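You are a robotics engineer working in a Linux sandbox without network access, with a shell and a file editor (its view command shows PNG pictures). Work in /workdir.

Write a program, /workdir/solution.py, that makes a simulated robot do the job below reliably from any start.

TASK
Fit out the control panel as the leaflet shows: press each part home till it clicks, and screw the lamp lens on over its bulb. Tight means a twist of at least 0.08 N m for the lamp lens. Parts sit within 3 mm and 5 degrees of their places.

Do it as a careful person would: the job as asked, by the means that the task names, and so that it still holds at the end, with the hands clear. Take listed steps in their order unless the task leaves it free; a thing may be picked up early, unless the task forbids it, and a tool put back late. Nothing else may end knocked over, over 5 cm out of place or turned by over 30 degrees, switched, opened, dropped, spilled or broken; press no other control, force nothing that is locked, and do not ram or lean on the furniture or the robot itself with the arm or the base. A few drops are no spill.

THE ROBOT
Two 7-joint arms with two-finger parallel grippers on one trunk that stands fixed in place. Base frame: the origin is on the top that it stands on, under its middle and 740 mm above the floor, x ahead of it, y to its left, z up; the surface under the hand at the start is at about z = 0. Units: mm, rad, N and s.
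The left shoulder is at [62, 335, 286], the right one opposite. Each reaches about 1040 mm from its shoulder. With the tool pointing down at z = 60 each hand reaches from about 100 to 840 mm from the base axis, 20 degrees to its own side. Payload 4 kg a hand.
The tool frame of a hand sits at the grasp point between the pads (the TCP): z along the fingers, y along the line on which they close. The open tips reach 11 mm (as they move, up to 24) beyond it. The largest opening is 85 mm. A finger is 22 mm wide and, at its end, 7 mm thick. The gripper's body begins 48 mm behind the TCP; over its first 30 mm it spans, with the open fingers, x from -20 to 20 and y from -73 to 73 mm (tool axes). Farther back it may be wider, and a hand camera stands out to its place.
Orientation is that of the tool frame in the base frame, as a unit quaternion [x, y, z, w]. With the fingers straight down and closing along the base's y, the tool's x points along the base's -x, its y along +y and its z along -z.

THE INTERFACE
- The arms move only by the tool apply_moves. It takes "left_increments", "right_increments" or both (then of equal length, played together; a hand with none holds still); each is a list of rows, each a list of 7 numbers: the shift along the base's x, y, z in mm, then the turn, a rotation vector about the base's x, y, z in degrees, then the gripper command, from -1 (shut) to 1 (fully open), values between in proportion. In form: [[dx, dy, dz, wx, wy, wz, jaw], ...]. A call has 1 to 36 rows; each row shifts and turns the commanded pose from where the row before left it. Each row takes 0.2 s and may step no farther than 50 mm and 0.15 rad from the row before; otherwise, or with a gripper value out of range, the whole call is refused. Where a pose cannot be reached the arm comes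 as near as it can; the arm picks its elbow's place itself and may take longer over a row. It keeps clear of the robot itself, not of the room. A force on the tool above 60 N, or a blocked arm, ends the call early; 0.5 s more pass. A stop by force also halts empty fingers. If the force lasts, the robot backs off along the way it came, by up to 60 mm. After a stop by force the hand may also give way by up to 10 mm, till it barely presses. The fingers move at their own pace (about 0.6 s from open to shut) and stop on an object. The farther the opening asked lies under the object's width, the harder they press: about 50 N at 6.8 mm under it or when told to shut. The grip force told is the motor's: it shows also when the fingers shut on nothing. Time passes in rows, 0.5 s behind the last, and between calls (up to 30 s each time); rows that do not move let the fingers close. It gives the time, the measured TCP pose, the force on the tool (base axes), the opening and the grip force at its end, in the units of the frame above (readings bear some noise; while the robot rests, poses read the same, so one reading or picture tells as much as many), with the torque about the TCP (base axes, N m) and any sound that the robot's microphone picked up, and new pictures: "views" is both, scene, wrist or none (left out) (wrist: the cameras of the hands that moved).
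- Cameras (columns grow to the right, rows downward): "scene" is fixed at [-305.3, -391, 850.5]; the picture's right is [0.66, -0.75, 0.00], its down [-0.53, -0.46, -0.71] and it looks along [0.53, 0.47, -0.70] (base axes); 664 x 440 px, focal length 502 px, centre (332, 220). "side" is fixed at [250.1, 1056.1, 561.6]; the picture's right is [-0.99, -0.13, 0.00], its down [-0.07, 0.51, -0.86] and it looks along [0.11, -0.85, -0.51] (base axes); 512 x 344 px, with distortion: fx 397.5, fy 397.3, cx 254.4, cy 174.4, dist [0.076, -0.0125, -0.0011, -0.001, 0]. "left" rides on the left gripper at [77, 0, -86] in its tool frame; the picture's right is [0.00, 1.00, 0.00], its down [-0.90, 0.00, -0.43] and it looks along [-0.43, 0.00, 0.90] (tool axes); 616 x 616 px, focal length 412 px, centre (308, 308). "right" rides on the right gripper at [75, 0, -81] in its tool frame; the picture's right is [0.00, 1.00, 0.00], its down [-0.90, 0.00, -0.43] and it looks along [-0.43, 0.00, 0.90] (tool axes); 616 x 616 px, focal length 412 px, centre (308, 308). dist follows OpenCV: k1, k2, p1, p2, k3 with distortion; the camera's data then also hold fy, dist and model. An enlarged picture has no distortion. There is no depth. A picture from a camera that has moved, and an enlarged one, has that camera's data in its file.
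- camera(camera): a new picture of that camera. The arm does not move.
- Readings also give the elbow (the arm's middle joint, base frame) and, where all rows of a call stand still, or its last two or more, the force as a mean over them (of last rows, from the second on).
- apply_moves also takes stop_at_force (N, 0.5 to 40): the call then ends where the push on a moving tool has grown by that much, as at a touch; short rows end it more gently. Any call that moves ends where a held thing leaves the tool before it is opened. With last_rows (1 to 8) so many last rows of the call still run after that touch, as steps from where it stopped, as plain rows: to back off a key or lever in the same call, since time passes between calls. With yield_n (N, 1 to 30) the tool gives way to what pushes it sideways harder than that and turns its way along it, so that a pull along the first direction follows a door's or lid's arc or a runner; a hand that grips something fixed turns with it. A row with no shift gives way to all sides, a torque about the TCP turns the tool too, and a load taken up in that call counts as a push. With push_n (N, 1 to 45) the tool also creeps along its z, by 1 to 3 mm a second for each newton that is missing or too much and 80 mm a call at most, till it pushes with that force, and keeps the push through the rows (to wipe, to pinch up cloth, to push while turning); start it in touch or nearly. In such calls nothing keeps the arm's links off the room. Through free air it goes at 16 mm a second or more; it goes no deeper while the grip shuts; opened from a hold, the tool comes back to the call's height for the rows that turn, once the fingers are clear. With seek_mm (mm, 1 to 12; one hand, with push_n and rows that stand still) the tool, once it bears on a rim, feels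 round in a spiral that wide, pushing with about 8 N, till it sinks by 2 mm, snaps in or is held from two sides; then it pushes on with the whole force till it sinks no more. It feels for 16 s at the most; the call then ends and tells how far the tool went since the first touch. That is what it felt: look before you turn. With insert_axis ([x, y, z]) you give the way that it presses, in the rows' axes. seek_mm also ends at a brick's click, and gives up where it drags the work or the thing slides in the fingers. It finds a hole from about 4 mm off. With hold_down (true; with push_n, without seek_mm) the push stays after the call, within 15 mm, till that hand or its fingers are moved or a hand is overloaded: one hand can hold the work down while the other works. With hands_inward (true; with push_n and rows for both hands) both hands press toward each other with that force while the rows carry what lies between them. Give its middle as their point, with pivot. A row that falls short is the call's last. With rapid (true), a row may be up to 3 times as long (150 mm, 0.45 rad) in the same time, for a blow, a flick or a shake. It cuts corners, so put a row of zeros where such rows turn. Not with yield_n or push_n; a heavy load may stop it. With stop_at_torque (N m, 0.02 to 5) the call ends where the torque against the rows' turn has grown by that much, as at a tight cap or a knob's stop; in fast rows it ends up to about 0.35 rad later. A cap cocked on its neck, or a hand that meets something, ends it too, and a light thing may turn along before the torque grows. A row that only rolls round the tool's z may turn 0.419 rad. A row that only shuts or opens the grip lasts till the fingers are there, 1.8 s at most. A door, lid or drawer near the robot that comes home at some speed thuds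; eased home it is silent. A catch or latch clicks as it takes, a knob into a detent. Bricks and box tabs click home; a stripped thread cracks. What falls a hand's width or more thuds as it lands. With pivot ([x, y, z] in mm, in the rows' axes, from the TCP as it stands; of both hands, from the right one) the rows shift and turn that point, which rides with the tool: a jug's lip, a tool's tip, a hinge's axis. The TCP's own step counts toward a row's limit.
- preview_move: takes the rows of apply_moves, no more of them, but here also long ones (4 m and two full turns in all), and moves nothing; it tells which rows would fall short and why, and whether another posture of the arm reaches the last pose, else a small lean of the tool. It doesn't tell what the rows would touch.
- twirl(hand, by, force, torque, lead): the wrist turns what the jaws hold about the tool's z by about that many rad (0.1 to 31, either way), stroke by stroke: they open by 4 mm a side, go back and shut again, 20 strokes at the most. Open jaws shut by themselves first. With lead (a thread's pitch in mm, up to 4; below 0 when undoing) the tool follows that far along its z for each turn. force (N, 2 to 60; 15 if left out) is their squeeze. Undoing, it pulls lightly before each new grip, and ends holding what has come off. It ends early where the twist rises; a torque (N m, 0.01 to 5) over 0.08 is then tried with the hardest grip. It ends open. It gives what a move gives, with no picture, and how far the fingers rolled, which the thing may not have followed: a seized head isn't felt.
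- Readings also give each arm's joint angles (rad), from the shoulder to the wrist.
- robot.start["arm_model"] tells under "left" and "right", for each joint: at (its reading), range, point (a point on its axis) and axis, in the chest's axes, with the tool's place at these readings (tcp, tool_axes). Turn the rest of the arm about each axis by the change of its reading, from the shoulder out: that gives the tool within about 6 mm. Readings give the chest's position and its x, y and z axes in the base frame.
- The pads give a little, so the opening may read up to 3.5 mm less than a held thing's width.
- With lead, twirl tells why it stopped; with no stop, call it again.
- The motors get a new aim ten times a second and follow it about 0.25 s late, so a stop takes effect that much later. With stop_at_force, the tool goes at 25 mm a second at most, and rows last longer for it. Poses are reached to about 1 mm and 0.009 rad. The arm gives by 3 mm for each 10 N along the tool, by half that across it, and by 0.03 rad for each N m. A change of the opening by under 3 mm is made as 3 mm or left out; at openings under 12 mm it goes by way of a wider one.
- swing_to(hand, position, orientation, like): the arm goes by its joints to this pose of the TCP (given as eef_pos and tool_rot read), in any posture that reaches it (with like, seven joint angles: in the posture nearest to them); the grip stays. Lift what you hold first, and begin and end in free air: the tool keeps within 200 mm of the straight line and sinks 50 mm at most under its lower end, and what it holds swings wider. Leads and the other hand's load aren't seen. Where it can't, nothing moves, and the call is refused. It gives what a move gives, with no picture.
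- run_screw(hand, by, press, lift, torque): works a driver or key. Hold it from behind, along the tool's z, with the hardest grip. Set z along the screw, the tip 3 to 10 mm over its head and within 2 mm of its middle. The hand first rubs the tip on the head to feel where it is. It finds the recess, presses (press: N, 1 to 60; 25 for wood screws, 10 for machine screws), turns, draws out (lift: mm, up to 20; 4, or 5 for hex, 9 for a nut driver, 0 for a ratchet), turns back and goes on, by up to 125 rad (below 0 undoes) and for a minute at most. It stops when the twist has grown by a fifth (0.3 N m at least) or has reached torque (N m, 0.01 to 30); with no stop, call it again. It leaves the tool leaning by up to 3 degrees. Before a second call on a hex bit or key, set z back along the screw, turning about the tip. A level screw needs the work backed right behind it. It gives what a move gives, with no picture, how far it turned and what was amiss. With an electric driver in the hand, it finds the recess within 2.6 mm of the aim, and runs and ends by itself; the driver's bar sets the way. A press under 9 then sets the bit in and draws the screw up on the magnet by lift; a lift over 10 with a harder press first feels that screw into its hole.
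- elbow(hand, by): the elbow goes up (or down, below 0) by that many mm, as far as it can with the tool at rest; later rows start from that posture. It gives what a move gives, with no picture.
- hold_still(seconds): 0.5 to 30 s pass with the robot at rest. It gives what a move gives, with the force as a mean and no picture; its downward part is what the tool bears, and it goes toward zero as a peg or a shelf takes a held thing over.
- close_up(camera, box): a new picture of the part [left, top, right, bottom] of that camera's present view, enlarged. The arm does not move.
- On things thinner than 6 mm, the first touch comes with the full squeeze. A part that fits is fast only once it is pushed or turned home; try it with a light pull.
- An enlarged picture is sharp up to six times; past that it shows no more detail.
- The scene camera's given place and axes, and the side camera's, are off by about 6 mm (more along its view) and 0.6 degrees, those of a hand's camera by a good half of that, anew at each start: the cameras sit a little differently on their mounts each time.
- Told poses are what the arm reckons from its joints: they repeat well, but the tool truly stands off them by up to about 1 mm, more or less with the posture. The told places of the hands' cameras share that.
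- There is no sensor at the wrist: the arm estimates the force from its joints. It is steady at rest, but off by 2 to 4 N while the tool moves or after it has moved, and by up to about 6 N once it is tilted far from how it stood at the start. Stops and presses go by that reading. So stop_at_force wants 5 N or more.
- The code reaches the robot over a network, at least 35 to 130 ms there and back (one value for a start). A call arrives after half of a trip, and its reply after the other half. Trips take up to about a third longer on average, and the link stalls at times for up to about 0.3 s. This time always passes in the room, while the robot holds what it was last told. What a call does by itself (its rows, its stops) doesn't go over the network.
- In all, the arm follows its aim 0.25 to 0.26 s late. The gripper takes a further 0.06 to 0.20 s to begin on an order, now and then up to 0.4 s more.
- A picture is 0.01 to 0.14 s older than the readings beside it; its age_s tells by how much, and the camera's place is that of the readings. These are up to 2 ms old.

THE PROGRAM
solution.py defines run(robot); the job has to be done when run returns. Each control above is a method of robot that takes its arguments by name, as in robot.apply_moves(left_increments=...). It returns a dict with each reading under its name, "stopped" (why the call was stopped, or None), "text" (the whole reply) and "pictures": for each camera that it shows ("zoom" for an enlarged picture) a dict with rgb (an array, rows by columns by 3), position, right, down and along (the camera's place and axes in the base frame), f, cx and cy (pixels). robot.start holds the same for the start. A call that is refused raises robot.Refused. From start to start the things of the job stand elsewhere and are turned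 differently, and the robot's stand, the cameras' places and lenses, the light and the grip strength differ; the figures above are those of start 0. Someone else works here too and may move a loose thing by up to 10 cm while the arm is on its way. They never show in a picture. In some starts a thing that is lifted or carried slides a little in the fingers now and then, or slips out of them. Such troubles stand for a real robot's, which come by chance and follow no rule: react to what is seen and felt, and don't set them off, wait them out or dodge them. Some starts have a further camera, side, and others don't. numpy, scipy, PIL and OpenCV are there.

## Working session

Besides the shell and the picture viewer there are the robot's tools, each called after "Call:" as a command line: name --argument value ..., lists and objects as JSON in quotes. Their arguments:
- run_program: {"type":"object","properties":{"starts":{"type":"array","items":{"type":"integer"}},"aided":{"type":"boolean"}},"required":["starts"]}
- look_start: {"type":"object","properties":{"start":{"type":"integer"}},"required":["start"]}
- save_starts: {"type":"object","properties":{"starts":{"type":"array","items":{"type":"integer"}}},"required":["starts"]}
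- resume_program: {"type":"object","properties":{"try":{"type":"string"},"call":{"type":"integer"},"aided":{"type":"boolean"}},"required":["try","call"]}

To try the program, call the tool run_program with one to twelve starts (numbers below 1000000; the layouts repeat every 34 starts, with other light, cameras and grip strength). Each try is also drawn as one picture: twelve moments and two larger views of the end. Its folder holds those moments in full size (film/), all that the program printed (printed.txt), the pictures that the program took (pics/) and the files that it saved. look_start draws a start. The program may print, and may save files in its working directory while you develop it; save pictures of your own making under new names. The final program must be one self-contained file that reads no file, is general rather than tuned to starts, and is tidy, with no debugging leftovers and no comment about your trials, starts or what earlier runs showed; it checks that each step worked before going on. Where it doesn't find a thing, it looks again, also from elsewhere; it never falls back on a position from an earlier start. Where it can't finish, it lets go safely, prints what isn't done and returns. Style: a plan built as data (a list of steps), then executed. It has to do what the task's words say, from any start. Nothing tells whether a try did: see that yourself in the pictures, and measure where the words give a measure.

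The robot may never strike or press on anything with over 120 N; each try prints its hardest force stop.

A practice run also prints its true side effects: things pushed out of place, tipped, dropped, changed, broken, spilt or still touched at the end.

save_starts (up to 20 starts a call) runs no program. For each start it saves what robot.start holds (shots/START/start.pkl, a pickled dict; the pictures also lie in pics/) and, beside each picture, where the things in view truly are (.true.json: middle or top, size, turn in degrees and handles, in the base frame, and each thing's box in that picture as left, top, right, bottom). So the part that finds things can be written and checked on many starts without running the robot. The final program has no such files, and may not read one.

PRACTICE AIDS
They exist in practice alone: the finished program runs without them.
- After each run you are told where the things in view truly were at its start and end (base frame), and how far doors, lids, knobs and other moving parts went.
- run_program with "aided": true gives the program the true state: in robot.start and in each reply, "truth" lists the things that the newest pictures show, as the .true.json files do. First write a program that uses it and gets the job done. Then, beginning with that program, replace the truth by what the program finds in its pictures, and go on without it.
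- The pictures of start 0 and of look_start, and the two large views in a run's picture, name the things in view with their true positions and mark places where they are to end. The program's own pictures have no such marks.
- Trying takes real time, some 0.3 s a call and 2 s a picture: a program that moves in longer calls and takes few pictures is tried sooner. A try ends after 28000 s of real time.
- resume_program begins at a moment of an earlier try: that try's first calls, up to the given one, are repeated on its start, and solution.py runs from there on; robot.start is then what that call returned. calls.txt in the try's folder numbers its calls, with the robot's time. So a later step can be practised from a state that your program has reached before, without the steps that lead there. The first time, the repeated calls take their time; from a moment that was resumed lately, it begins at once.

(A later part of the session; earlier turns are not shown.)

```bash
cd /workdir && cat src/55_bench.py src/60_rig.py
```

```text
BENCH_LOW, BENCH_HIGH = np.array([-395.0, -648.0]), np.array([410.0, 648.0])
HERE = np.eye(4)
TOP = block((350, 0, -100), (1600, 2800, 200))
# Beside the panel's origin: the wall, and what may stand on the neighbours' benches.
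SURROUNDINGS = np.array([block((620, 0, 500), (400, 2800, 1000))]
                        + [block((100, s * 1000, 65), (1200, 680, 130)) for s in (-1, 1)]
                        + [block((350, s * 1000, 140), (500, 680, 280)) for s in (-1, 1)])
UNSEEN = np.array([block((350, 0, 30), (1000, 2400, 60)), block((700, 0, 140), (520, 1300, 290)),
                   block((900, 0, 500), (360, 2400, 1000))])


class Thing:
    def __init__(self, kind, model, T):
        self.kind, self.model, self.pose = kind, model, T
        self.seat = self.hand = self.grip = None
        self.failures = 0

    @property
    def middle(self):
        return apply(self.pose, self.model.middle)

    @property
    def blocks(self):
        return placed(self.pose, self.model.blocks)


def flat_poses(xs, ys, yaws):
    grid = grid_of(xs, ys, np.radians(yaws)).reshape(-1, 3)
    return poses_of(Rotation.from_rotvec(grid * Z).as_matrix(), grid * [1, 1, 0])


class Bench:
    """What is known of the bench: the panel, the furniture around it and the parts."""

    def __init__(self):
        self.models = {kind: Model(solids, 120 if kind == "bulb" else 240, "button" in kind)
                       for kind, solids in part_solids().items()}
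        self.panel_model = Model(panel_solids(), 1000)
        self.panel, self.furniture, self.parts, self.leads, self.refuted = None, [], [], [], []
        self.mounts = {hand: np.eye(4) for hand in HANDS}
        self.casts = {hand: np.zeros(2) for hand in HANDS}

    def things(self, without=()):
        return [thing for thing in [self.panel] + self.furniture + self.parts if thing and thing not in without]

    def obstacles(self, without=()):
        return np.vstack([thing.blocks for thing in self.things(without) if not thing.hand])

    def room(self):
        """Everything that the arms must keep clear of."""
        if not self.furniture:
            return np.vstack([TOP, UNSEEN])
        return np.vstack([TOP, placed(self.panel.pose, SURROUNDINGS), self.obstacles()])

    def seat(self, kind, number):
        return self.panel.pose @ shift(*SEATS[kind][number])

    def loose(self, kind=None):
        return [part for part in self.parts if part.seat is None and kind in (None, part.kind)]

    def in_panel(self, part):
        return not part.hand and (np.abs(apply(inverse(self.panel.pose), part.middle)[:2]) < (118, 165)).all()

    def lose(self, part):
        """Forget a part, but not where to begin looking for it."""
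        self.parts.remove(part)
        self.leads.append(part.middle * [1, 1, 0])

    def scenery(self, without=()):
        if self.panel:
            top = [box("wood", *(BENCH_LOW + BENCH_HIGH) / 2, -30, (*(BENCH_HIGH - BENCH_LOW), 30))], self.panel.pose
        else:
            top = [box("wood", 330, 0, -30, (700, 1000, 30))], HERE
        return [top] + [(thing.model.solids, thing.pose) for thing in self.things(without)]

    def prepare(self, views, without=()):
        """Bring views up to date with the calibration and with what is known."""
        for view in views:
            view.cast = self.casts.get(view.hand, view.cast)
            view.mounted(self.mounts.get(view.hand, HERE)).expect(self.scenery(without))
        return views

    def balance(self, views, material):
        """Learn the colour cast of each camera from a material that fills much of its pictures."""
        for hand in {view.hand for view in views}:
            own = [view for view in views if view.hand == hand]
            hues = np.vstack([np.dstack(view.tones()[:2])[view.label == MATERIALS.index(material)] for view in own])
            hues, cast = hues - COLOURS[material][:2], np.zeros(2)
            for tolerance in (0.18, 0.12, 0.1, 0.08):
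                alike = hues[np.linalg.norm(hues - cast, axis=1) < tolerance]
                cast = np.median(alike, axis=0) if len(alike) > 2000 else cast
            self.casts[hand] = own[0].cast + cast

    def find_panel(self, views):
        self.balance(self.prepare(views), "wood")
        self.prepare(views)
        model, poses = self.panel_model, flat_poses(np.arange(200, 451, 14), np.arange(-400, 401, 14), (-12, 0, 12))
        poses, _ = climb(model, best_poses(model, poses, views, 12), views, spread_of((8, 8, 0), (0, 0, 5)), keep=0.7)
        if max(self.panel_in(view, poses[0])[1] for view in views) > 0.5:
            self.panel = Thing("panel", model, poses[0])
        return self.panel

    def panel_in(self, view, T):
        """The panel's pose as one view has it, and the share of its edges that show."""
        if evidence(self.panel_model, T[None], view)[2, 0] < 15000:
            return T, 0
        poses, _ = climb(self.panel_model, [T] * 5, [view], spread_of((6, 6, 10), (0.3, 0.3, 1)), 11, 24, keep=0.8)
        return fit(self.panel_model, poses[0], [view], (3, 2, 1.5, 1), spread_of(10, 1))

    def calibrate(self, views):
        """Find the panel's exact pose together with the true places of the hands' cameras."""
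        T, used, found = self.panel.pose, [], []
        for view in self.prepare(views, [self.panel]):
            seen, share = self.panel_in(view, T)
            if share > 0.5:
                used.append(view)
                found.append(find_edges(self.panel_model, seen, view, 1))
        for view in used:
            view.mounted(HERE)
        self.panel.pose, state = adjust(found, used, T, T, spread_of((30, 30, 1.5), (0.1, 0.1, 10)),
                                        (30, 10, 3, 1, 0.5, 0.3, 0.3), mounts=True)
        self.mounts = {"left": nudge(state[-12:-6]), "right": nudge(state[-6:])}
        self.balance(self.prepare(used), "grey")
        return used

    def find_furniture(self, views):
        """The leaflet behind the panel and the wooden holder on either side of it."""
        self.furniture = []
        self.prepare(views)
        for kind, solids, xs, ys in (("leaflet", leaflet_solids(), (120, 260), (-160, 160)),
                                     ("holder", holder_solids(140), (-160, 120), (230, 450)),
                                     ("holder", holder_solids(124), (-120, 160), (-450, -230))):
            model = Model(solids, 500)
            poses = self.panel.pose @ flat_poses(np.arange(*xs, 12), np.arange(*ys, 12), (-16, -8, 0, 8, 16))
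            near = self.best_views(views, model, self.panel.pose @ shift(np.mean(xs), np.mean(ys)), 5)
            poses, _ = climb(model, best_poses(model, poses, near, 24), near, spread_of((9, 9, 0), (0, 0, 4)), 10, keep=0.8)
            poses = poses[0] @ flat_poses(np.arange(-27, 28, 3), np.arange(-27, 28, 3), np.arange(-4.5, 5, 1.5))
            colours, edges, _ = sum(evidence(model, poses, view) for view in views[-12:])
            T, _ = fit(model, poses[np.argmax(edges + colours / 30)], views[-12:], (3, 2, 1.5), spread_of((5, 5, 0.1), (0.05, 0.05, 3)))
            self.furniture.append(Thing(kind, model, T))

    @staticmethod
    def best_views(views, model, T, count):
        """The views that show most of a thing at this pose, with different directions preferred."""
        middle = apply(T, model.middle)
        ways = unit([view.eye - middle for view in views])
        points = apply(T, model.points[::4]) * [1, 1, 0] + Z * np.maximum(apply(T, model.points[::4])[:, 2:], 3)
        shown = np.array([view.lookup(points)[1].mean() for view in views])
        merit = shown ** 3 * [view.f / np.linalg.norm(view.eye - middle) for view in views] * (shown > 0.25)
        chosen = []
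        while len(chosen) < count and merit.max() > 0:
            chosen.append(views[merit.argmax()])
            way, merit[merit.argmax()] = ways[merit.argmax()], 0
            merit *= np.clip(np.linalg.norm(ways - way, axis=1) / 0.5, 0.3, 1)
        return chosen

    def blobs(self, kind, views, count):
        """Places where the views agree on the colour of this kind of part."""
        model, step = self.models[kind], 4.0
        grid = grid_of(*(np.arange(a, b, step) for a, b in zip(BENCH_LOW, BENCH_HIGH - 40)), model.size.min() * 0.7 + np.array([0, 13, 26]))
        grid = apply(self.panel.pose, grid)
        total, seen = np.zeros((2, *grid.shape[:-1]), np.float32)
        for view in views:
            gain = FAVOUR[MATERIALS.index(model.solids[0].material), 2:4].max(0).take(view.tone) - view.usual
            width = max(3, round(0.6 * np.median(model.size) * view.scale))
            pixel, shown = view.lookup(grid)
            total += shown * np.maximum(cv2.blur(np.maximum(gain, -0.6), (width, width)), -0.5)[pixel]
            seen += shown
        mean = total / (seen + 0.7)
        level, mean, places = mean.argmax(2), mean.max(2), []
        while len(places) < count and mean.max() > 0.15:
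            i, j = np.unravel_index(mean.argmax(), mean.shape)
            places.append(grid[i, j, level[i, j]])
            mean[np.linalg.norm(grid[:, :, 0, :2] - places[-1][:2], axis=2) < max(14, 0.75 * model.radius)] = 0
        return places

    @staticmethod
    def trust(model, T, share, views):
        """How well the views bear out a pose; parts that are truly there come to about 1."""
        colours, edges, area = sum(evidence(model, T[None], view) for view in views)[:, 0]
        return 0.5 * colours / (area + 100) + 0.8 * share

    def missing(self, kind):
        return len(SEATS[kind]) - sum(part.kind == kind for part in self.parts)

    def comb(self, kind, views, count):
        """Places in the panel and on the holders where the outline of this kind of part shows best."""
        model, seeds = self.models[kind], []
        for thing in [self.panel] + [thing for thing in self.furniture if thing.kind == "holder"]:
            step = 1.5 + model.radius / 10
            spots = grid_of(*(np.arange(a - 8, b + 8, step) for a, b in zip(thing.model.low[:2], thing.model.high[:2])), [0]).reshape(-1, 3)
            for solid in thing.model.solids:
                spots[(np.abs(spots - solid.block[:3])[:, :2] < (solid.high - solid.low)[:2] / 2 + 2).all(1) & (spots[:, 2] < solid.high[2]), 2] = solid.high[2]
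            spots = apply(thing.pose, spots + Z * model.size.min() / 2)
            for tile in np.array_split(spots, 1 + len(spots) // 1500):
                near = self.best_views(views, model, pose(None, tile.mean(0)), 3)
                turns = np.array([turn(Z, yaw) @ turn(Y, 90) for yaw in range(0, 360, 30)])
                if near:
                    poses = best_poses(model, centred(model, np.tile(turns, (len(tile), 1, 1)), tile.repeat(len(turns), 0)), near, 25)
                    poses, scores = climb(model, poses, near, spread_of(2.5, 12), 6, 16)
                    seeds += [(score / len(near), apply(T, model.middle)) for score, T in zip(scores, poses)]
        places = []
        for _, place in sorted(seeds, key=lambda seed: -seed[0]):
            if len(places) < count and all(np.linalg.norm(place - other) > model.radius for other in places):
                places.append(place)
        return places

    def plausible(self, part):
        """Whether a part rests on something without being inside it."""
        others = self.things([part])
        hard = np.vstack([thing.blocks for thing in others if thing.kind not in ("leaflet", "holder")])
        lowest = apply(part.pose, part.model.corners)[:, 2].min()
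        touch = clearance(part.blocks, np.vstack([thing.blocks for thing in others]), 10)[0]
        return clearance(part.blocks[:1], hard, 1)[0] > -4 and min(lowest, touch) < 5

    def settled(self, part, T, eye):
        """Views leave the distance in doubt: the pose slid along the line of sight onto the bench, if it lies there."""
        way, lowest = unit(eye - apply(T, part.model.middle)), apply(T, part.model.corners)[:, 2].min()
        down = shift(*-way * lowest / max(way[2], 0.5)) @ T
        free = lowest < 0 or clearance(placed(down, part.model.blocks[:1]), self.obstacles([part]), 1)[0] > -1
        return down if abs(lowest) < 8 and free else T

    def review(self, views):
        """Forget the loose parts that fresh views don't show where they were."""
        self.prepare(views, self.loose())
        for part in self.loose():
            near = [view for view in self.best_views(views, part.model, part.pose, 3) if view.lookup(part.middle + 10 * Z)[1]]
            if near and not part.hand:
                poses, _ = climb(part.model, [part.pose] * 3, near, spread_of(2, 4), 5, 16)
                if self.trust(part.model, *sharpen(part.model, poses[:1], near), near) < 0.45:
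                    self.lose(part)

    def find_parts(self, views):
        """Add the parts that the views show and that are not known yet; the plainest colours come last."""
        self.prepare(views)
        plain = ("timer", "fuse", "black button", "bulb")
        for kinds, search, least in ((("relay", "red button", "lens", "link plug", "green button"), self.blobs, 0.65),
                                     (plain[:2], self.blobs, 0.7), (plain[2:], self.blobs, 0.85), (plain, self.comb, 0.6)):
            found = []
            for kind in filter(self.missing, kinds):
                model = self.models[kind]
                for place in search(kind, views, self.missing(kind) + 3):
                    near = self.best_views(views, model, pose(None, place - model.middle), 4)
                    if near:
                        T, share = locate(model, place, near)
                        found.append((self.trust(model, T, share, near), Thing(kind, model, T)))
            for trust, part in sorted(found, key=lambda entry: -entry[0]):
                doubt = any(kind == part.kind and np.linalg.norm(place - part.middle) < 20 for kind, place in self.refuted)
                if trust > least + 0.4 * doubt and self.missing(part.kind) and self.plausible(part):
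                    self.parts.append(part)
                    for view in views:
                        view.draw(part.model.solids, part.pose)
            for view in views:
                view.explain()
HANDS = ("left", "right")
OTHER = {"left": "right", "right": "left"}
SIDE = {"left": 1, "right": -1}
DOWN = np.diag([-1.0, 1.0, -1.0])
ARM_MARGIN = 18.0
TRAVEL_MARGIN = 22.0
ARM_GAP = 45.0
LOW_AIR = block((350, 0, 0), (1600, 2800, 90))


class Trouble(Exception):
    """A step did not go as planned."""


class Cramped(Trouble):
    """The fingers have no room to take a part."""


class Shortfall(Trouble):
    """An arm stopped short of its aim without touching anything."""


class Refusal(Trouble):
    """The robot would not make a call."""


def between(start, end, step=40.0, twist=0.13):
    """Evenly spaced poses along a straight move, without its start."""
    way = end[:3, 3] - start[:3, 3]
    spin = Rotation.from_matrix(end[:3, :3] @ start[:3, :3].T).as_rotvec()
< truncated lines 285-313 >
... part.pose = self.tool(hand) @ inverse(part.grip["pose"])
        return self.reading

    def holds(self, hand):
        """Whether the fingers still stand on the part that they took."""
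        return hand in self.loads and self.width(hand) > max(0.6 * self.loads[hand].grip["width"], self.loads[hand].grip["width"] - 9)

    def check_loads(self):
        for hand, part in self.loads.items():
            if not self.holds(hand):
                raise Trouble(f"the {part.kind} has left the {hand} hand")

    def tool(self, hand):
        return pose(Rotation.from_quat(self.reading[hand + "_tool_rot"]).as_matrix(), self.reading[hand + "_eef_pos"])

    def joints(self, hand):
        return np.array(self.reading[hand + "_joint angles"])

    def width(self, hand):
        return float(self.reading[hand + "_grip_width"])

    def force(self, hand):
        return np.array(self.reading[hand + "_force"])

    def links(self, hand, q):
        """Upper arm, forearm and wrist as blocks, and the tool poses, for a batch of postures."""
        points, _, tool = self.arms[hand].forward(q)
        shoulder, elbow, wrist, flange = (points[:, k] for k in (1, 3, 5, 6))
        upper = shoulder + 0.35 * (elbow - shoulder)
        return np.stack([rod(upper, elbow, 58), rod(elbow, wrist, 50), rod(wrist, flange + 30 * unit(wrist - flange), 47)], 1), tool

    def hand_blocks(self, hand):
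        load = [placed(inverse(part.grip["pose"]), part.model.blocks) for holder, part in self.loads.items() if holder == hand]
        return np.vstack([gripper_blocks(np.clip(self.width(hand), 0, OPEN))] + load)

    def body(self, hand, q):
        links, tool = self.links(hand, q)
        return np.concatenate([links, placed(tool, self.hand_blocks(hand))], 1)

    def own_blocks(self):
        """The whole robot as it stands, without what it holds."""
        return np.vstack([TRUNK, self.columns] + [self.links(hand, self.joints(hand))[0][0] for hand in HANDS]
                         + [placed(self.tool(hand), gripper_blocks(np.clip(self.width(hand), 0, OPEN))) for hand in HANDS])

    def fixed(self, hand=None):
        """What stands in a hand's way; without a hand, everything but the arms."""
        blocks = [self.room(), TRUNK, self.columns]
        if hand:
            blocks.append(self.body(OTHER[hand], self.joints(OTHER[hand]))[0])
        return np.vstack(blocks)

    def link_room(self, hand, q, fixed):
        links, tool = self.links(hand, q)
        folded = pair_gaps(links[:, 0], rod(tool[:, :3, 3], tool[:, :3, 3] - 130 * tool[:, :3, 2], 65))
        return np.minimum(clearance(links, fixed, ARM_MARGIN + 1), folded)

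    def follow(self, hand, q, chain, fixed, slack=0.09):
        """The postures in which straight moves through the chain can be made from its first pose."""
        arm, first, poses = self.arms[hand], q, [chain[0]]
        for end in chain[1:]:
            poses += between(poses[-1], end, 25.0, 0.2)
        for k, target in enumerate(poses):
            if not len(q):
                break
            q, good = arm.settle(q, target, 2 if k else 0)
            good &= (arm.slack(q) > slack) & (self.link_room(hand, q, fixed) > ARM_MARGIN)
            q, first = q[good], first[good]
        return first

    def effort(self, hand, q, start=None):
        """The cost of swinging to these postures, with tight joints and a low elbow charged."""
        arm = self.arms[hand]
        change = np.abs(q - (self.joints(hand) if start is None else start))
        elbow = arm.forward(q)[0][:, 3]
        return (change.max(1) + 0.15 * change.sum(1) + 5 * np.maximum(0.35 - arm.slack(q), 0)
                + 0.15 * (np.abs(q[:, 2]) + np.abs(q[:, 4]))
                + np.maximum(480 - elbow[:, 2], 0) / 100 + np.maximum(-40 - elbow[:, 0], 0) / 100)

    def posture_for(self, hand, chain, fixed, start=None):
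        """The cheapest posture for a chain of straight moves with its cost, or None."""
        if any(hand == other and alike(target, tool, 15, 12) for other, tool in self.barred for target in chain):
            return None
        q = self.follow(hand, self.arms[hand].postures(chain[0], 0.12), chain, fixed)
        if not len(q):
            return None
        cost = self.effort(hand, q, start)
        return cost.min(), q[cost.argmin()]

    def path_clear(self, hand, path, fixed):
        """Whether a path keeps its margin; near ends that lie closer than that, a little less."""
        body = self.body(hand, path)
        room = np.minimum(clearance(body, np.vstack([fixed, LOW_AIR]), TRAVEL_MARGIN + 1), self.link_room(hand, path, fixed[:0]) + 5)
        run = np.r_[0, np.cumsum(np.linalg.norm(np.diff(body[..., :3], axis=0), axis=2).max(1))]
        need = np.minimum(room[0] - 1.5 + 0.08 * run, room[-1] - 1.5 + 0.08 * (run[-1] - run))
        return bool((room >= np.minimum(need, TRAVEL_MARGIN)).all()) and room[-1] > 0

    @staticmethod
    def swing_path(start, end):
        return np.linspace(start, end, 2 + int(np.abs(end - start).max() / 0.04))

    def toll(self, hand, start, end, fixed):
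        """What a swing costs beyond its length: a part should be carried low, and nothing may be in the way."""
        path = self.swing_path(start, end)
        if not self.path_clear(hand, path, fixed):
            return np.inf
        return (hand in self.loads) * max(self.arms[hand].forward(path)[2][:, 2, 3].max() - 280, 0) / 60

    def route(self, hand, goal, fixed):
        """Postures that lead to the goal by clear swings, or None."""
        arm, start = self.arms[hand], self.joints(hand)
        if self.toll(hand, start, goal, fixed) == 0:
            return [goal]
        share = np.r_[np.zeros(4), np.ones(4), RANDOM.uniform(0, 1, 200)][:, None]
        stops = start + share * (goal - start)
        stops[8:] += RANDOM.normal(0, 0.45, (200, 7))
        tools = arm.forward(stops)[2]
        places = tools[:, :3, 3]
        places[8::2] = places[0] + share[8::2] * (places[4] - places[0]) + RANDOM.normal(0, 50, (100, 3))
        places[8:, 2] = np.maximum(places[8:, 2], np.tile([170, 250], 100))
        places[:8] += np.tile([[0, 0, 70], [0, 0, 150], [70, 0, 100], [-70, 0, 100]], (2, 1))
        stops, good = arm.settle(stops, tools, 8)
        stops = stops[good & (arm.slack(stops) > 0.12)]
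        if len(stops):
            stops = stops[clearance(self.body(hand, stops), fixed, 40) > TRAVEL_MARGIN + 5][:80]
        nodes = np.vstack([start, goal, stops])
        cost, checked, best = np.abs(nodes[:, None] - nodes).max(2) + 0.3, set(), None
        for _ in range(300):
            length, before = dijkstra(cost, indices=0, return_predecessors=True)
            if not np.isfinite(length[1]) or best and best[0] < length[1] + 0.5:
                break
            chain = [1]
            while chain[0]:
                chain.insert(0, before[chain[0]])
            for a, b in zip(chain, chain[1:]):
                if (a, b) not in checked:
                    checked.add((a, b))
                    cost[a, b] += self.toll(hand, nodes[a], nodes[b], fixed)
                if np.isinf(cost[a, b]):
                    break
            else:
                total = cost[chain[:-1], chain[1:]].sum()
                best = (total, chain) if not best or total < best[0] else best
        return best and list(nodes[best[1][1:]])

    def swing(self, hand, goal):
        """Swing by the joints, in pieces that stay near a straight line."""
        start = self.joints(hand)
        tools = self.arms[hand].forward(self.swing_path(start, goal))[2]
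        places = tools[:, :3, 3]
        stray = np.linalg.norm(places - np.linspace(places[0], places[-1], len(places)), axis=1).max()
        if stray < 150 and places[:, 2].min() > min(places[0, 2], places[-1, 2]) - 30:
            try:
                self.call("swing_to", hand=hand, position=places[-1].tolist(), like=goal.tolist(),
                          orientation=Rotation.from_matrix(tools[-1, :3, :3]).as_quat().tolist())
                return self.arrived(hand, tools[-1])
            except Refusal:
                if np.abs(goal - start).max() < 0.5:
                    return self.glide(hand, tools[-1])
        self.swing(hand, (start + goal) / 2)
        return self.swing(hand, goal)

    def arrived(self, hand, target):
        self.check_loads()
        if self.reading["stopped"] or not alike(self.tool(hand), target, 6, 3):
            self.barred.append((hand, target))
            trouble = Trouble if self.reading["stopped"] else Shortfall
            raise trouble(f"the {hand} hand didn't get to {np.round(target[:3, 3])}: {self.reading['stopped'] or 'out of reach'}")

    def straight_posture(self, hand, chain, fixed):
        """The posture in which a straight move to the chain's first pose would end, if all goes well."""
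        arm, path = self.arms[hand], [self.joints(hand)]
        for target in between(self.tool(hand), chain[0], 20.0, 0.1):
            q, good = arm.settle(path[-1], target, 2)
            if not good[0] or arm.slack(q[0]) < min(0.12, arm.slack(path[0])) or np.abs(q[0] - path[-1]).max() > 0.22:
                return None
            path.append(q[0])
        end = path[-1][None]
        if len(self.follow(hand, end, chain, fixed)) and self.path_clear(hand, np.array(path), fixed):
            return end
        return None

    def travel(self, hand, chain, gap):
        """Go to the chain's first pose, if there is a way and the arm keeps this gap from the other one there."""
        fixed, other = self.fixed(hand), self.body(OTHER[hand], self.joints(OTHER[hand]))[0]
        best = self.posture_for(hand, chain, fixed)
        poses = np.array(chain[:1] + between(chain[0], chain[-1], 20.0))
        if not best or clearance(placed(poses, self.hand_blocks(hand)), other, ARM_GAP + 1).min() < gap:
            return False
        end = self.straight_posture(hand, chain, fixed)
        straight = end is not None and self.effort(hand, end, end[0])[0] < self.effort(hand, best[1][None], best[1])[0] + 0.6
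        if clearance(self.links(hand, end if straight else best[1])[0], other, ARM_GAP + 1)[0] < gap:
            return False
        if straight:
            self.glide(hand, chain[0])
            return True
        stops = self.route(hand, best[1], fixed)
        for stop in stops or []:
            self.swing(hand, stop)
        return bool(stops)

    def visit(self, hand, chain, meeting=False):
        """Go to the chain's first pose in a posture that allows straight moves through the rest. The other
        hand makes way, unless the two are to meet."""
        for attempt in range(1 if meeting else 3):
            try:
                if attempt:
                    self.park(OTHER[hand], chain, attempt - 1)
                if self.travel(hand, chain, -np.inf if meeting else ARM_GAP):
                    return
            except Shortfall:
                self.barred.pop()
        self.barred.append((hand, chain[-1]))
        raise Trouble(f"the {hand} hand finds no way to {np.round(chain[0][:3, 3])}")

    def park(self, hand, chain=(), attempt=0):
        """Put a hand aside, away from the other one and from where that one has to go."""
        fixed, busy = self.fixed(), [self.body(OTHER[hand], self.joints(OTHER[hand]))[0]]
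        need = self.posture_for(OTHER[hand], chain, fixed) if len(chain) else None
        if need:
            busy += [self.body(OTHER[hand], need[1])[0], placed(np.array(chain), self.hand_blocks(OTHER[hand])).reshape(-1, 16)]
        places = ((330, 560, 340), (130, 720, 380), (420, 380, 420), (-120, 640, 420))
        options = []
        for rank, (x, y, z) in enumerate(places):
            for yaw in range(0, 360, 90):
                target = pose(turn(Z, yaw) @ DOWN, (x, SIDE[hand] * y, z))
                best = self.posture_for(hand, [target], fixed)
                if best:
                    room = clearance(self.body(hand, best[1]), np.vstack(busy), 150)[0]
                    options.append((best[0] + rank * (0.5 - attempt) - room / 25, target))
        return any(self.travel(hand, [target], ARM_GAP) for _, target in sorted(options, key=lambda option: option[0])[:4])

    def rows(self, hand, poses):
        rows, last = [], self.tool(hand)
        for target in poses:
            spin = Rotation.from_matrix(target[:3, :3] @ last[:3, :3].T).as_rotvec(degrees=True)
            jaw = np.clip(self.jaw[hand] / 42.6 - 1, -1, 1) if self.jaw[hand] < OPEN else 1.0
            rows.append([*map(float, target[:3, 3] - last[:3, 3]), *map(float, spin), float(jaw)])
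            last = target
        return rows

    def play(self, hand, poses, **options):
        self.call("apply_moves", **{hand + "_increments": self.rows(hand, poses)}, **options)
        self.check_loads()

    def glide(self, hand, target):
        for _ in range(2):
            self.play(hand, between(self.tool(hand), target)[:36])
            if self.reading["stopped"] or alike(self.tool(hand), target, 3, 2):
                break
        self.arrived(hand, target)

    def feel(self, hand, target, force, step=5.0):
        """Move slowly till the hand is there or touches something; gives the distance that is left."""
        self.play(hand, between(self.tool(hand), target, step)[-36:], stop_at_force=force)
        return np.linalg.norm(self.tool(hand)[:3, 3] - target[:3, 3])

    def press(self, hand, force, way=(0, 0, 0), **options):
        """Push straight down with this force for a moment, at rest or along a way."""
        poses = [shift(*np.multiply(way, share)) @ self.tool(hand) for share in np.linspace(0, 1, 8 + int(np.linalg.norm(way) / 3))]
        self.play(hand, poses, push_n=force, insert_axis=[0, 0, -1], **options)

    def mind_exit(self, hand, outer, inner):
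        """Note the straight way out, from an inner pose to an outer one, of a tight place that the hand enters."""
        way = unit(outer[:3, 3] - inner[:3, 3])
        self.exits[hand] = way, way @ outer[:3, 3]

    def withdraw(self, hand):
        """Leave a tight place by its way out; slowly at first, in case something is caught."""
        if hand in self.exits:
            (way, level), tool = self.exits[hand], self.tool(hand)
            length = level - way @ tool[:3, 3]
            if length > 20 and self.feel(hand, shift(*way * 15) @ tool, 25) > 3 and self.reading["stopped"]:
                raise Trouble(f"the {hand} hand is caught")
            self.glide(hand, shift(*way * length) @ tool)
            del self.exits[hand]

    def set_jaw(self, hand, opening):
        opening = float(np.clip(opening, 0, OPEN))
        if abs(opening - self.jaw[hand]) > 0.5:
            self.jaw[hand] = opening
            self.play(hand, [self.tool(hand)])
        return self.width(hand)

    def twirl(self, hand, by, **options):
        reading = self.call("twirl", hand=hand, by=by, force=15, **options)
        self.jaw[hand] = self.width(hand)
        return reading
```

```bash
cd /workdir && cat src/70_eyes.py src/80_work.py src/90_job.py
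```

```text
CLEAR_SIGHT = unit([-0.2, 0, 1])
AHEAD, ACROSS = (180, 150, 210), (90, -90, 60, -60)
FIRST_LOOKS = ((310, 110, (90, 135)), (330, 300, (180, 135)), (200, 0, (180, 90)))


class Eyes:
    """Takes pictures with the hands' cameras and keeps the knowledge of the bench up to date."""

    def __init__(self, rig, bench):
        self.rig, self.bench, self.cameras = rig, bench, {}
        for hand in HANDS:
            view = View(rig.reading["pictures"][hand], hand, 1e3)
            self.cameras[hand] = Camera(inverse(rig.tool(hand)) @ view.told, view.f, view.centre, view.rgb)

    def look(self, hand, spot=None, radius=0.0):
        """A view of everything, or an enlarged one of what lies around a spot."""
        rig, camera = self.rig, self.cameras[hand]
        rig.call("hold_still", seconds=0.5)
        box, distance = np.r_[0, 0, camera.size], 480.0
        if spot is not None:
            pixel, distance = camera.project(apply(camera.pose @ inverse(rig.tool(hand) @ camera.pose @ self.bench.mounts[hand]), spot))
            half = int(np.clip(radius * camera.f / distance, 52, camera.size.min() / 2))
            pixel = np.clip(pixel.round(), half, camera.size - half)
            box = np.r_[pixel - half, pixel + half]
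        view = View(rig.robot.close_up(camera=hand, box=[int(side) for side in box])["pictures"]["zoom"], hand, distance)
        view.robot = screens(rig.own_blocks())
        return view

    def face(self, spot, distance, hands, yaws, tilt=0.0):
        """Bring one of these hands' cameras to where it sees the spot above the fingers; gives the hand or None."""
        options, fixed = [], self.rig.fixed()
        for hand, yaw in itertools.product(hands, yaws):
            R = turn(Z, yaw) @ DOWN @ turn(Y, -tilt)
            tool = pose(R, spot - R @ (self.cameras[hand].eye + distance * CLEAR_SIGHT))
            best = self.rig.posture_for(hand, [tool], fixed)
            if best and clearance(placed(tool, self.rig.hand_blocks(hand)), fixed, 30)[0] > 25 and self.in_sight(spot, tool, hand):
                options.append((best[0] + max(-SIDE[hand] * tool[1, 3], 0) / 100, hand, tool))
        for _, hand, tool in sorted(options, key=lambda option: option[0])[:2]:
            try:
                self.rig.visit(hand, [tool])
                self.rig.set_jaw(hand, OPEN)
                other = self.rig.body(OTHER[hand], self.rig.joints(OTHER[hand]))
                if clearance(other, rod(spot, tool[:3, 3], 1)[None], 100)[0] < 0.25 * distance:
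                    self.rig.park(OTHER[hand])
                return hand
            except Trouble:
                continue
        return None

    def in_sight(self, spot, tool, hand):
        """Whether neither the leaflet nor the robot's stand would hide the spot."""
        eye = apply(tool, self.cameras[hand].eye)
        tall = np.vstack([TRUNK, self.rig.columns] + [thing.blocks for thing in self.bench.furniture[:1]])
        return clearance(rod(eye, spot + 45 * unit(eye - spot), 1)[None], tall, 1)[0] > 0

    def find_panel(self):
        views = []
        for x, y, yaws in FIRST_LOOKS:
            for hand in HANDS:
                if self.face(np.array([x, SIDE[hand] * y, 0.0]), 480, [hand], [SIDE[hand] * yaw for yaw in yaws]):
                    views.append(self.look(hand))
            if views and self.bench.find_panel(views):
                return views
        raise Trouble("the panel is nowhere to be seen")

    def sweep(self, stations):
        """Views of places on the bench, each given with the camera's distance, the hand's yaws and its tilt."""
        views = []
        for place, distance, yaws, tilt in stations:
            if hand := self.face(place, distance, HANDS, yaws, tilt):
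                views.append(self.look(hand))
        return views

    def stations(self, places, distance, yaws, tilt=0.0):
        """Stations for a sweep over places that are given from the panel's middle."""
        return [(apply(self.bench.panel.pose, (x, y, 0)), distance, yaws, tilt) for x, y in places]

    def overview(self):
        stations = []
        for s in (1, -1):
            stations += self.stations([(150, s * 110), (-190, s * 150), (-190, s * 440), (110, s * 420)], 480, AHEAD)
            stations += self.stations([(-20, s * 400)], 480, ACROSS[:2])
        return stations

    def survey(self):
        """Find the panel, calibrate the cameras on it, and find the furniture and the parts."""
        bench = self.bench
        views = self.find_panel()
        for hand in HANDS:
            s = SIDE[hand]
            for x, y, yaw in ((0, 0, s * 90), (-20, s * 70, 180), (0, -s * 20, -s * 90)):
                if self.face(apply(bench.panel.pose, (x, y, 20)), 300, [hand], (yaw, yaw - 25, yaw + 25)):
                    views.append(self.look(hand))
        bench.calibrate(views)
        views += self.sweep(self.overview())
        bench.find_furniture(views)
        bench.find_parts(views)

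    def tours(self):
        """Sweeps for a search: around the leads, in the panel, over the whole bench, and from ever other sides."""
        leads, self.bench.leads = self.bench.leads[-2:], []
        yield [(lead, 330, yaws, 0) for lead in leads for yaws in (AHEAD + (0,), ACROSS, (135, -135, 45, -45))]
        yield [station for yaws in (AHEAD, (90, 60), (-90, -60)) for station in self.stations([(0, 80), (0, -80)], 250, yaws)]
        yield self.overview() + self.stations([(0, 0)], 400, AHEAD)
        rows = [[(x, y) for y in range(-540, 541, 216)] for x in (190, -30, -230)]
        for yaws, tilt in ((AHEAD, 0), (ACROSS, 15), ((135, -135, 0), 25)):
            yield self.stations(rows[0] + rows[1][::-1] + rows[2], 330, yaws, tilt)

    def search(self, kinds):
        """Look till no part of these kinds is missing, or there is nowhere left to look."""
        for stations in self.tours():
            if not any(map(self.bench.missing, kinds)):
                break
            if views := self.sweep(stations):
                self.bench.review(views)
                self.bench.find_parts(views)

    def study(self, part, seen):
        """A close view of a part from above, from a side that the views so far lack; or None."""
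        ways = [np.degrees(np.arctan2(*(view.eye - part.middle)[1::-1])) + 180 for view in seen]
        yaws = sorted(range(0, 360, 45), key=lambda yaw: sum(math.cos(math.radians(yaw - way)) for way in ways))
        for distance, choice in itertools.product((230, 320), (yaws[:3], yaws)):
            if hand := self.face(part.middle, distance, HANDS, choice):
                return self.look(hand, part.middle, part.model.radius + 30)
        return None
PUSHES = (20, 32, 45)
LENS_PITCH, LENS_TURNS, LENS_TORQUE = 1.5, 3, 0.14


class Work:
    """Picks parts up, passes them from hand to hand and fits them."""

    def __init__(self, robot):
        self.bench = Bench()
        self.rig = Rig(robot, self.bench.room)
        self.eyes = Eyes(self.rig, self.bench)

    def survey(self):
        if not self.bench.furniture:
            self.eyes.survey()
            self.eyes.search(SEATS)

    def choices(self, part, seat=None, without=()):
        return Choices(self.rig, self.bench, part, seat, without)

    def note_grip(self, part):
        part.grip["pose"] = inverse(part.pose) @ self.rig.tool(part.hand)

    def grasp(self, part, hand, grip, outer):
        """Come in from the outer pose to a grip on the part, and close the fingers on it."""
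        rig, tool = self.rig, part.pose @ grip["pose"]
        rig.mind_exit(hand, outer, tool)
        if rig.feel(hand, tool, 9) > 3:
            rig.barred.append((hand, tool))
            raise Trouble(f"the {hand} hand met something on its way to the {part.kind}")
        if not -4.5 < rig.set_jaw(hand, 0) - grip["width"] < 2.5:
            rig.barred.append((hand, tool))
            if not part.hand:
                self.bench.lose(part)
            raise Trouble(f"the {hand} hand closed to {rig.width(hand):.0f} mm, not on the {part.kind} as planned")
        rig.loads.pop(part.hand, None)
        part.hand, part.grip, rig.loads[hand] = hand, grip.copy(), part
        part.grip["pose"] = grip["pose"] @ nudge(step_of(inverse(tool) @ rig.tool(hand)) * [1, 0, 1, 0, 1, 0])

    def release(self, part):
        hand, part.hand = part.hand, None
        del self.rig.loads[hand]
        self.rig.set_jaw(hand, part.grip["width"] + 10)
        return hand

    def inspect(self, part, views):
        """Measure a part that lies about; where the views leave doubt, look from other sides too."""
        bench = self.bench
        while True:
            bench.prepare(views[-3:], [part])
            T, share = pinpoint(part.model, part.pose, views[-3:])
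            trust = bench.trust(part.model, T, share, views[-3:])
            if trust > 0.9 and share > 0.7 or trust < 0.35 or len(views) > 2 or not (view := self.eyes.study(part, views)):
                break
            views.append(view)
        if trust < 0.5 or share < 0.53:
            bench.refuted.append((part.kind, part.middle))
            bench.lose(part)
            raise Trouble(f"the {part.kind} isn't where it was")
        if part.model.upright and T[2, 2] > 0.985:
            T = centred(part.model, HERE[None, :3, :3], apply(T, part.model.middle))[0]
        part.pose = tidied(part.kind, bench.settled(part, T, views[-1].eye))

    def inspect_held(self, part, views):
        """Measure where a part sits between the fingers."""
        axes, model = self.rig.tool(part.hand)[:3, :3], part.model
        for view in views:
            view.open_light = False
        self.bench.prepare(views, [part])
        T, share = track(model, part.pose, views, axes, spread_of((1.5, 0.7, 1.5), (1.5, 2.5, 1.5)))
        if part.kind == "timer":
            T, share = flipped(model, T, views)
        if share < 0.6:
            slid = [track(model, part.pose, views, axes, spread_of((mm, 0.7, mm), (1.5, 2 * mm, 1.5))) for mm in (4, 8)]
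            T, share = max([(T, share + 0.08)] + slid, key=lambda found: found[1])
        if self.bench.trust(model, T, share, views) < 0.45:
            raise Trouble(f"the {part.kind} can't be made out in the hand")
        part.pose = tidied(part.kind, T, part.pose)
        self.note_grip(part)

    def pick_up(self, part, seat=None):
        """Look at a part from close by and take it."""
        rig, views, hand = self.rig, [], None
        for _ in range(5):
            choices = self.choices(part, seat)
            choice = choices.pick(hand)
            if choice:
                looked, (hand, grip, _) = hand, choice
                chain = pick_chain(part.pose @ grip["pose"])
                if hand == looked and alike(chain[0], rig.tool(hand), 40, 25):
                    rig.visit(hand, chain)
                    rig.set_jaw(hand, grip["width"] + 2 * widest_spare(grip, part.pose, choices.obstacles))
                    self.grasp(part, hand, grip, chain[0])
                    return rig.withdraw(hand)
                rig.set_jaw(hand, max(PEEP, grip["width"] + 16))
                rig.visit(hand, chain)
                view = self.eyes.look(hand, part.middle, part.model.radius + 30)
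            elif len(views) > 1 or not (view := self.eyes.study(part, views)):
                break
            views.append(view)
            self.inspect(part, views)
        raise Cramped(f"the fingers find no room at the {part.kind}")

    def pass_over(self, part, seat):
        """The other hand takes the part by its top; gives whether there was a way."""
        rig, giver, taker, like = self.rig, part.hand, OTHER[part.hand], None
        for _ in range(4):
            choices = self.choices(part, seat)
            if not (taking := choices.takeover(taker, part.grip, like)):
                break
            grip, width = taking[1], part.grip["width"]
            if like is not None and turn_between(grip["pose"], like) < 25:
                outer = backed(part.pose @ grip["pose"], STAND_OFF)
                rig.set_jaw(taker, grip["width"] + 9)
                rig.glide(taker, outer)
                self.grasp(part, taker, grip, outer)
                del rig.exits[taker]
                rig.mind_exit(giver, backed(rig.tool(giver), 70), rig.tool(giver))
                rig.set_jaw(giver, width + 9)
                rig.withdraw(giver)
                return True
            if (meeting := choices.meeting(giver, grip)) is None:
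                break
            rig.visit(giver, [meeting, backed(meeting, 70)])
            rig.set_jaw(taker, max(PEEP, grip["width"] + 30))
            rig.visit(taker, [backed(part.pose @ grip["pose"], STAND_OFF + 15), part.pose @ grip["pose"]], meeting=True)
            self.inspect_held(part, [self.eyes.look(hand, part.middle, part.model.radius + 15) for hand in (giver, taker)])
            like = inverse(part.pose) @ rig.tool(taker)
        return False

    def put_down(self, part):
        """Lay the part on a free spot of the bench."""
        rig, hand = self.rig, part.hand
        tool = self.choices(part).resting()
        if tool is None:
            raise Trouble(f"there is no room to lay the {part.kind} down")
        chain = pick_chain(tool)
        rig.visit(hand, chain)
        rig.mind_exit(hand, *chain)
        rig.feel(hand, backed(tool, 10), 8)
        if rig.feel(hand, raised(tool, -1.5), 6, 2) > 9:
            rig.barred.append((hand, tool))
            raise Trouble(f"something lies where the {part.kind} was to go")
        rig.withdraw(self.release(part))

    def aim(self, part, home):
        """Measure the part in the hand and its seat in one view; gives the part's pose when it is home."""
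        bench = self.bench
        view = self.eyes.look(part.hand, (part.middle + home[:3, 3]) / 2, 62)
        self.inspect_held(part, [view])
        bench.prepare([view])
        panel, _ = fit(bench.panel_model, bench.panel.pose, [view], (2.5, 1.5, 1, 0.6), spread_of(1.0, 0.2), home)
        return tidied(part.kind, panel @ inverse(bench.panel.pose) @ home, part.pose)

    def offer(self, part, home):
        """Carry the part to its seat and lower it till it bears; gives its measured pose at home."""
        rig, hand, lead = self.rig, part.hand, LEAD_IN[part.kind]
        chain = seat_chain(part.kind, home @ part.grip["pose"])
        rig.visit(hand, chain)
        rig.mind_exit(hand, *chain)
        rig.glide(hand, raised(chain[1], lead + 12))
        home = self.aim(part, home)
        tool = home @ part.grip["pose"]
        if not alike(tool, chain[1], 5, 5):
            raise Trouble(f"the {part.kind} has shifted in the fingers")
        rig.glide(hand, raised(tool, lead + 4))
        rig.feel(hand, raised(tool, -3), 10, 2)
        if part.failures > 1 and part.pose[2, 3] - home[2, 3] > lead - 1.5:
            rig.press(hand, 15, seek_mm=3)
        return home

    def push(self, hand, clicks, rim=np.inf):
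        """Push down ever harder, unless the hand stays above a rim; gives whether there has been a click since that count."""
        rig = self.rig
        for force in PUSHES:
            if rig.clicks == clicks and (force == PUSHES[0] or rig.tool(hand)[2, 3] < rim):
                rig.press(hand, force)
        rig.press(hand, 6)
        return rig.clicks > clicks

    def touch(self, hand, chain):
        """Set shut fingertips on something from above."""
        rig = self.rig
        rig.visit(hand, chain)
        rig.set_jaw(hand, 0)
        rig.mind_exit(hand, *chain[:2])
        rig.feel(hand, raised(chain[1], 16), 10)
        rig.feel(hand, raised(chain[1], -4), 6, 2)

    def tamp(self, part, clicks):
        """Press on the top of a part with shut fingertips till it clicks."""
        rig, touch = self.rig, self.choices(part).touching(apply(part.pose, Z * part.model.high[2]), 0 * Z)
        if touch:
            hand, tool = touch
            self.touch(hand, [raised(tool, 70), tool])
            if not self.push(hand, clicks):
                rig.play(hand, between(rig.tool(hand), raised(rig.tool(hand), -16), 2))
            rig.withdraw(hand)

    def drag(self, part, hand, tool, way):
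        """Draw a part along with fingertips that press lightly on its top."""
        self.touch(hand, [raised(tool, 70), tool, shift(*way) @ tool])
        self.rig.press(hand, 8, way)
        part.pose = shift(*0.8 * way) @ part.pose
        self.rig.withdraw(hand)

    def sits(self, part, hand):
        """Look whether the part is in its seat; gives by how much it stands proud."""
        bench, home = self.bench, part.pose
        self.rig.set_jaw(hand, max(PEEP, self.rig.width(hand)))
        view = self.eyes.look(hand, part.middle, 62)
        bench.prepare([view])
        panel, _ = fit(bench.panel_model, bench.panel.pose, [view], (2.5, 1.5, 1, 0.6), spread_of(1.0, 0.2), home)
        home = panel @ inverse(bench.panel.pose) @ home
        bench.prepare([view], [part])
        T, share = track(part.model, home, [view], home[:3, :3], spread_of((0.4, 0.4, 3), 1))
        miss = step_of(inverse(home) @ tidied(part.kind, T, home))
        if bench.trust(part.model, T, share, [view]) < 0.4 or np.linalg.norm(miss[:2]) > 3 or np.linalg.norm(miss[3:]) > 0.09:
            raise Trouble(f"the {part.kind} doesn't sit in its seat")
        return miss[2]

    def press_home(self, part, home, number):
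        """Press a part into its seat till it clicks: in the grip first, then with the fingertips."""
        rig, hand, lead, clicks = self.rig, part.hand, LEAD_IN[part.kind], self.rig.clicks
        home = self.offer(part, home)
        clicked = self.push(hand, clicks, (home @ part.grip["pose"])[2, 3] + lead - 1)
        if not clicked:
            home = self.aim(part, home)
            if not alike(part.pose, raised(home, lead / 2 - 2), lead / 2 + 0.5, 5):
                raise Trouble(f"the {part.kind} won't go into its seat")
        self.release(part)
        part.pose, part.seat = home, number if clicked else None
        rig.withdraw(hand)
        if not clicked:
            self.tamp(part, clicks)
            if rig.clicks == clicks:
                raise Trouble(f"the {part.kind} won't click home")
            part.seat = number

    def screw_home(self, part, home, number):
        """Set the lens on its thread and turn it down till it is tight."""
        home = self.offer(part, home)
        if part.pose[2, 3] - home[2, 3] > 8:
            raise Trouble("the lens won't go over the bulb")
        rig, hand, tool = self.rig, part.hand, self.rig.tool(part.hand)
        upright = pose(frame(-Z, tool[:3, 1]), np.r_[home[:2, 3], tool[2, 3]])
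        if alike(tool, upright, 2, 3):
            del rig.loads[hand]
            part.hand = None
        else:
            self.release(part)
            rig.glide(hand, upright)
        part.pose, rolled = home, 0.0
        while rolled < 2.2 * LENS_TURNS * math.tau:
            twirl = rig.twirl(hand, 12, torque=LENS_TORQUE, lead=LENS_PITCH)
            rolled += max(twirl["fingers rolled"], 1)
            if twirl["stopped"]:
                break
        tight = "twist" in (twirl["stopped"] or "")
        if tight and rolled < 0.5 * LENS_TURNS * math.tau:
            rig.twirl(hand, -rolled - 3, lead=-LENS_PITCH)
            tight = False
        rig.set_jaw(hand, part.grip["width"] + 12)
        rig.withdraw(hand)
        if not tight or self.sits(part, hand) > 2.5:
            raise Trouble("the lens didn't come tight on its thread")
        part.seat = number

    def make_room(self, part, seat):
        """Lay aside a loose neighbour that leaves the fingers no room at a part, or else drag the part away."""
        for other in self.bench.loose():
            near = other is not part and np.linalg.norm(other.middle - part.middle) < 110
            if near and self.choices(part, seat, [other]).pick() and self.choices(other).pick():
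                self.pick_up(other)
                return self.put_down(other)
        if dragging := self.choices(part, seat).dragging():
            return self.drag(part, *dragging)
        raise Cramped(f"no room can be made at the {part.kind}")

    def free(self, part, seat=None):
        """Pick a part up, making room at it where there is none."""
        for _ in range(2):
            try:
                return self.pick_up(part, seat)
            except Cramped:
                self.make_room(part, seat)
        return self.pick_up(part, seat)

    def next_part(self, kind):
        """The loose part of a kind that is best fitted next."""
        bench = self.bench
        if bench.leads or not bench.loose(kind):
            self.eyes.search([kind] if bench.missing(kind) else SEATS)
        if not bench.loose(kind):
            bench.refuted.clear()
            raise Trouble(f"no {kind} is to be seen")
        return min(bench.loose(kind), key=lambda part: (not part.hand, part.failures, not bench.in_panel(part)))

    def fit_part(self, kind, number, fasten):
        """Bring a part of this kind to one of its seats and fasten it there."""
        bench = self.bench
        if any((part.kind, part.seat) == (kind, number) for part in bench.parts):
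            return None
        for part in list(self.rig.loads.values()):
            if part.kind != kind:
                self.put_down(part)
        part, seat = self.next_part(kind), bench.seat(kind, number)
        for other in bench.loose():
            if other is not part and not part.hand and bench.in_panel(other) and other.failures < 2:
                other.failures += 1
                self.free(other)
                self.put_down(other)
                other.failures = 0
        part.failures += 1
        for _ in range(6):
            if not part.hand:
                self.free(part, seat)
            if part.grip["fits"] and (home := self.choices(part, seat).seating(part.hand, part.grip)) is not None:
                return fasten(self, part, home, number)
            if not self.pass_over(part, seat):
                self.put_down(part)
        raise Trouble(f"no grip brings the {kind} to its seat")

    def recover(self):
        """After a mishap: let things come to rest, see what the hands still hold, and get them into free air."""
        rig = self.rig
        rig.call("hold_still", seconds=2)
        for hand in HANDS:
            if hand in rig.loads and not rig.holds(hand):
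                self.bench.lose(rig.loads.pop(hand))
            if hand not in rig.loads and 3 < rig.width(hand) > rig.jaw[hand] + 2:
                rig.set_jaw(hand, rig.width(hand) + 8)
        for hand in HANDS:
            try:
                rig.withdraw(hand)
            except Trouble:
                if hand in rig.loads:
                    self.release(rig.loads[hand])
                rig.withdraw(hand)

    def retire(self):
        """Lay down whatever is still held, and take both hands away."""
        for part in list(self.rig.loads.values()):
            self.put_down(part)
        for hand in HANDS:
            self.rig.park(hand)
ATTEMPTS, ROUNDS = 8, 2
Step = collections.namedtuple("Step", "name action arguments needs")


def plan():
    """The job as a list of steps, in the leaflet's order; each names the steps that it can't do without."""
    steps = [Step("survey the bench", Work.survey, (), ())]
    for kind, seats in SEATS.items():
        for number in range(len(seats)):
            name = f"{kind} {number + 1} of {len(seats)}" if len(seats) > 1 else f"the {kind}"
            if kind == "lens":
                steps.append(Step(f"screw on {name}", Work.fit_part, (kind, number, Work.screw_home), (steps[0].name, "press in the bulb")))
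            else:
                steps.append(Step(f"press in {name}", Work.fit_part, (kind, number, Work.press_home), (steps[0].name,)))
    return steps + [Step("take the hands clear", Work.retire, (), ())]


def carry_out(work, step):
    """Try a step till it works; gives None then, and otherwise the last reason why it didn't."""
    reason = None
    work.rig.barred.clear()
    for _ in range(ATTEMPTS):
        try:
            if reason:
                work.recover()
            step.action(work, *step.arguments)
            return None
        except Trouble as trouble:
            reason = str(trouble)
            print(f"{step.name}: {reason}")
    with contextlib.suppress(Trouble):
        work.recover()
    return reason


def run(robot):
    """Work through the plan; if anything stays undone, go through it again. Steps that are done do nothing."""
    work, undone = Work(robot), {}
    for _ in range(ROUNDS):
        undone = {}
        for step in plan():
            lacking = [name for name in step.needs if name in undone]
            if reason := f"it needs the step '{lacking[0]}'" if lacking else carry_out(work, step):
                undone[step.name] = reason
        if not undone:
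            break
    print("Not done: " + "; ".join(f"{name} ({reason})" for name, reason in undone.items()) if undone else "The panel is fitted out.")
```

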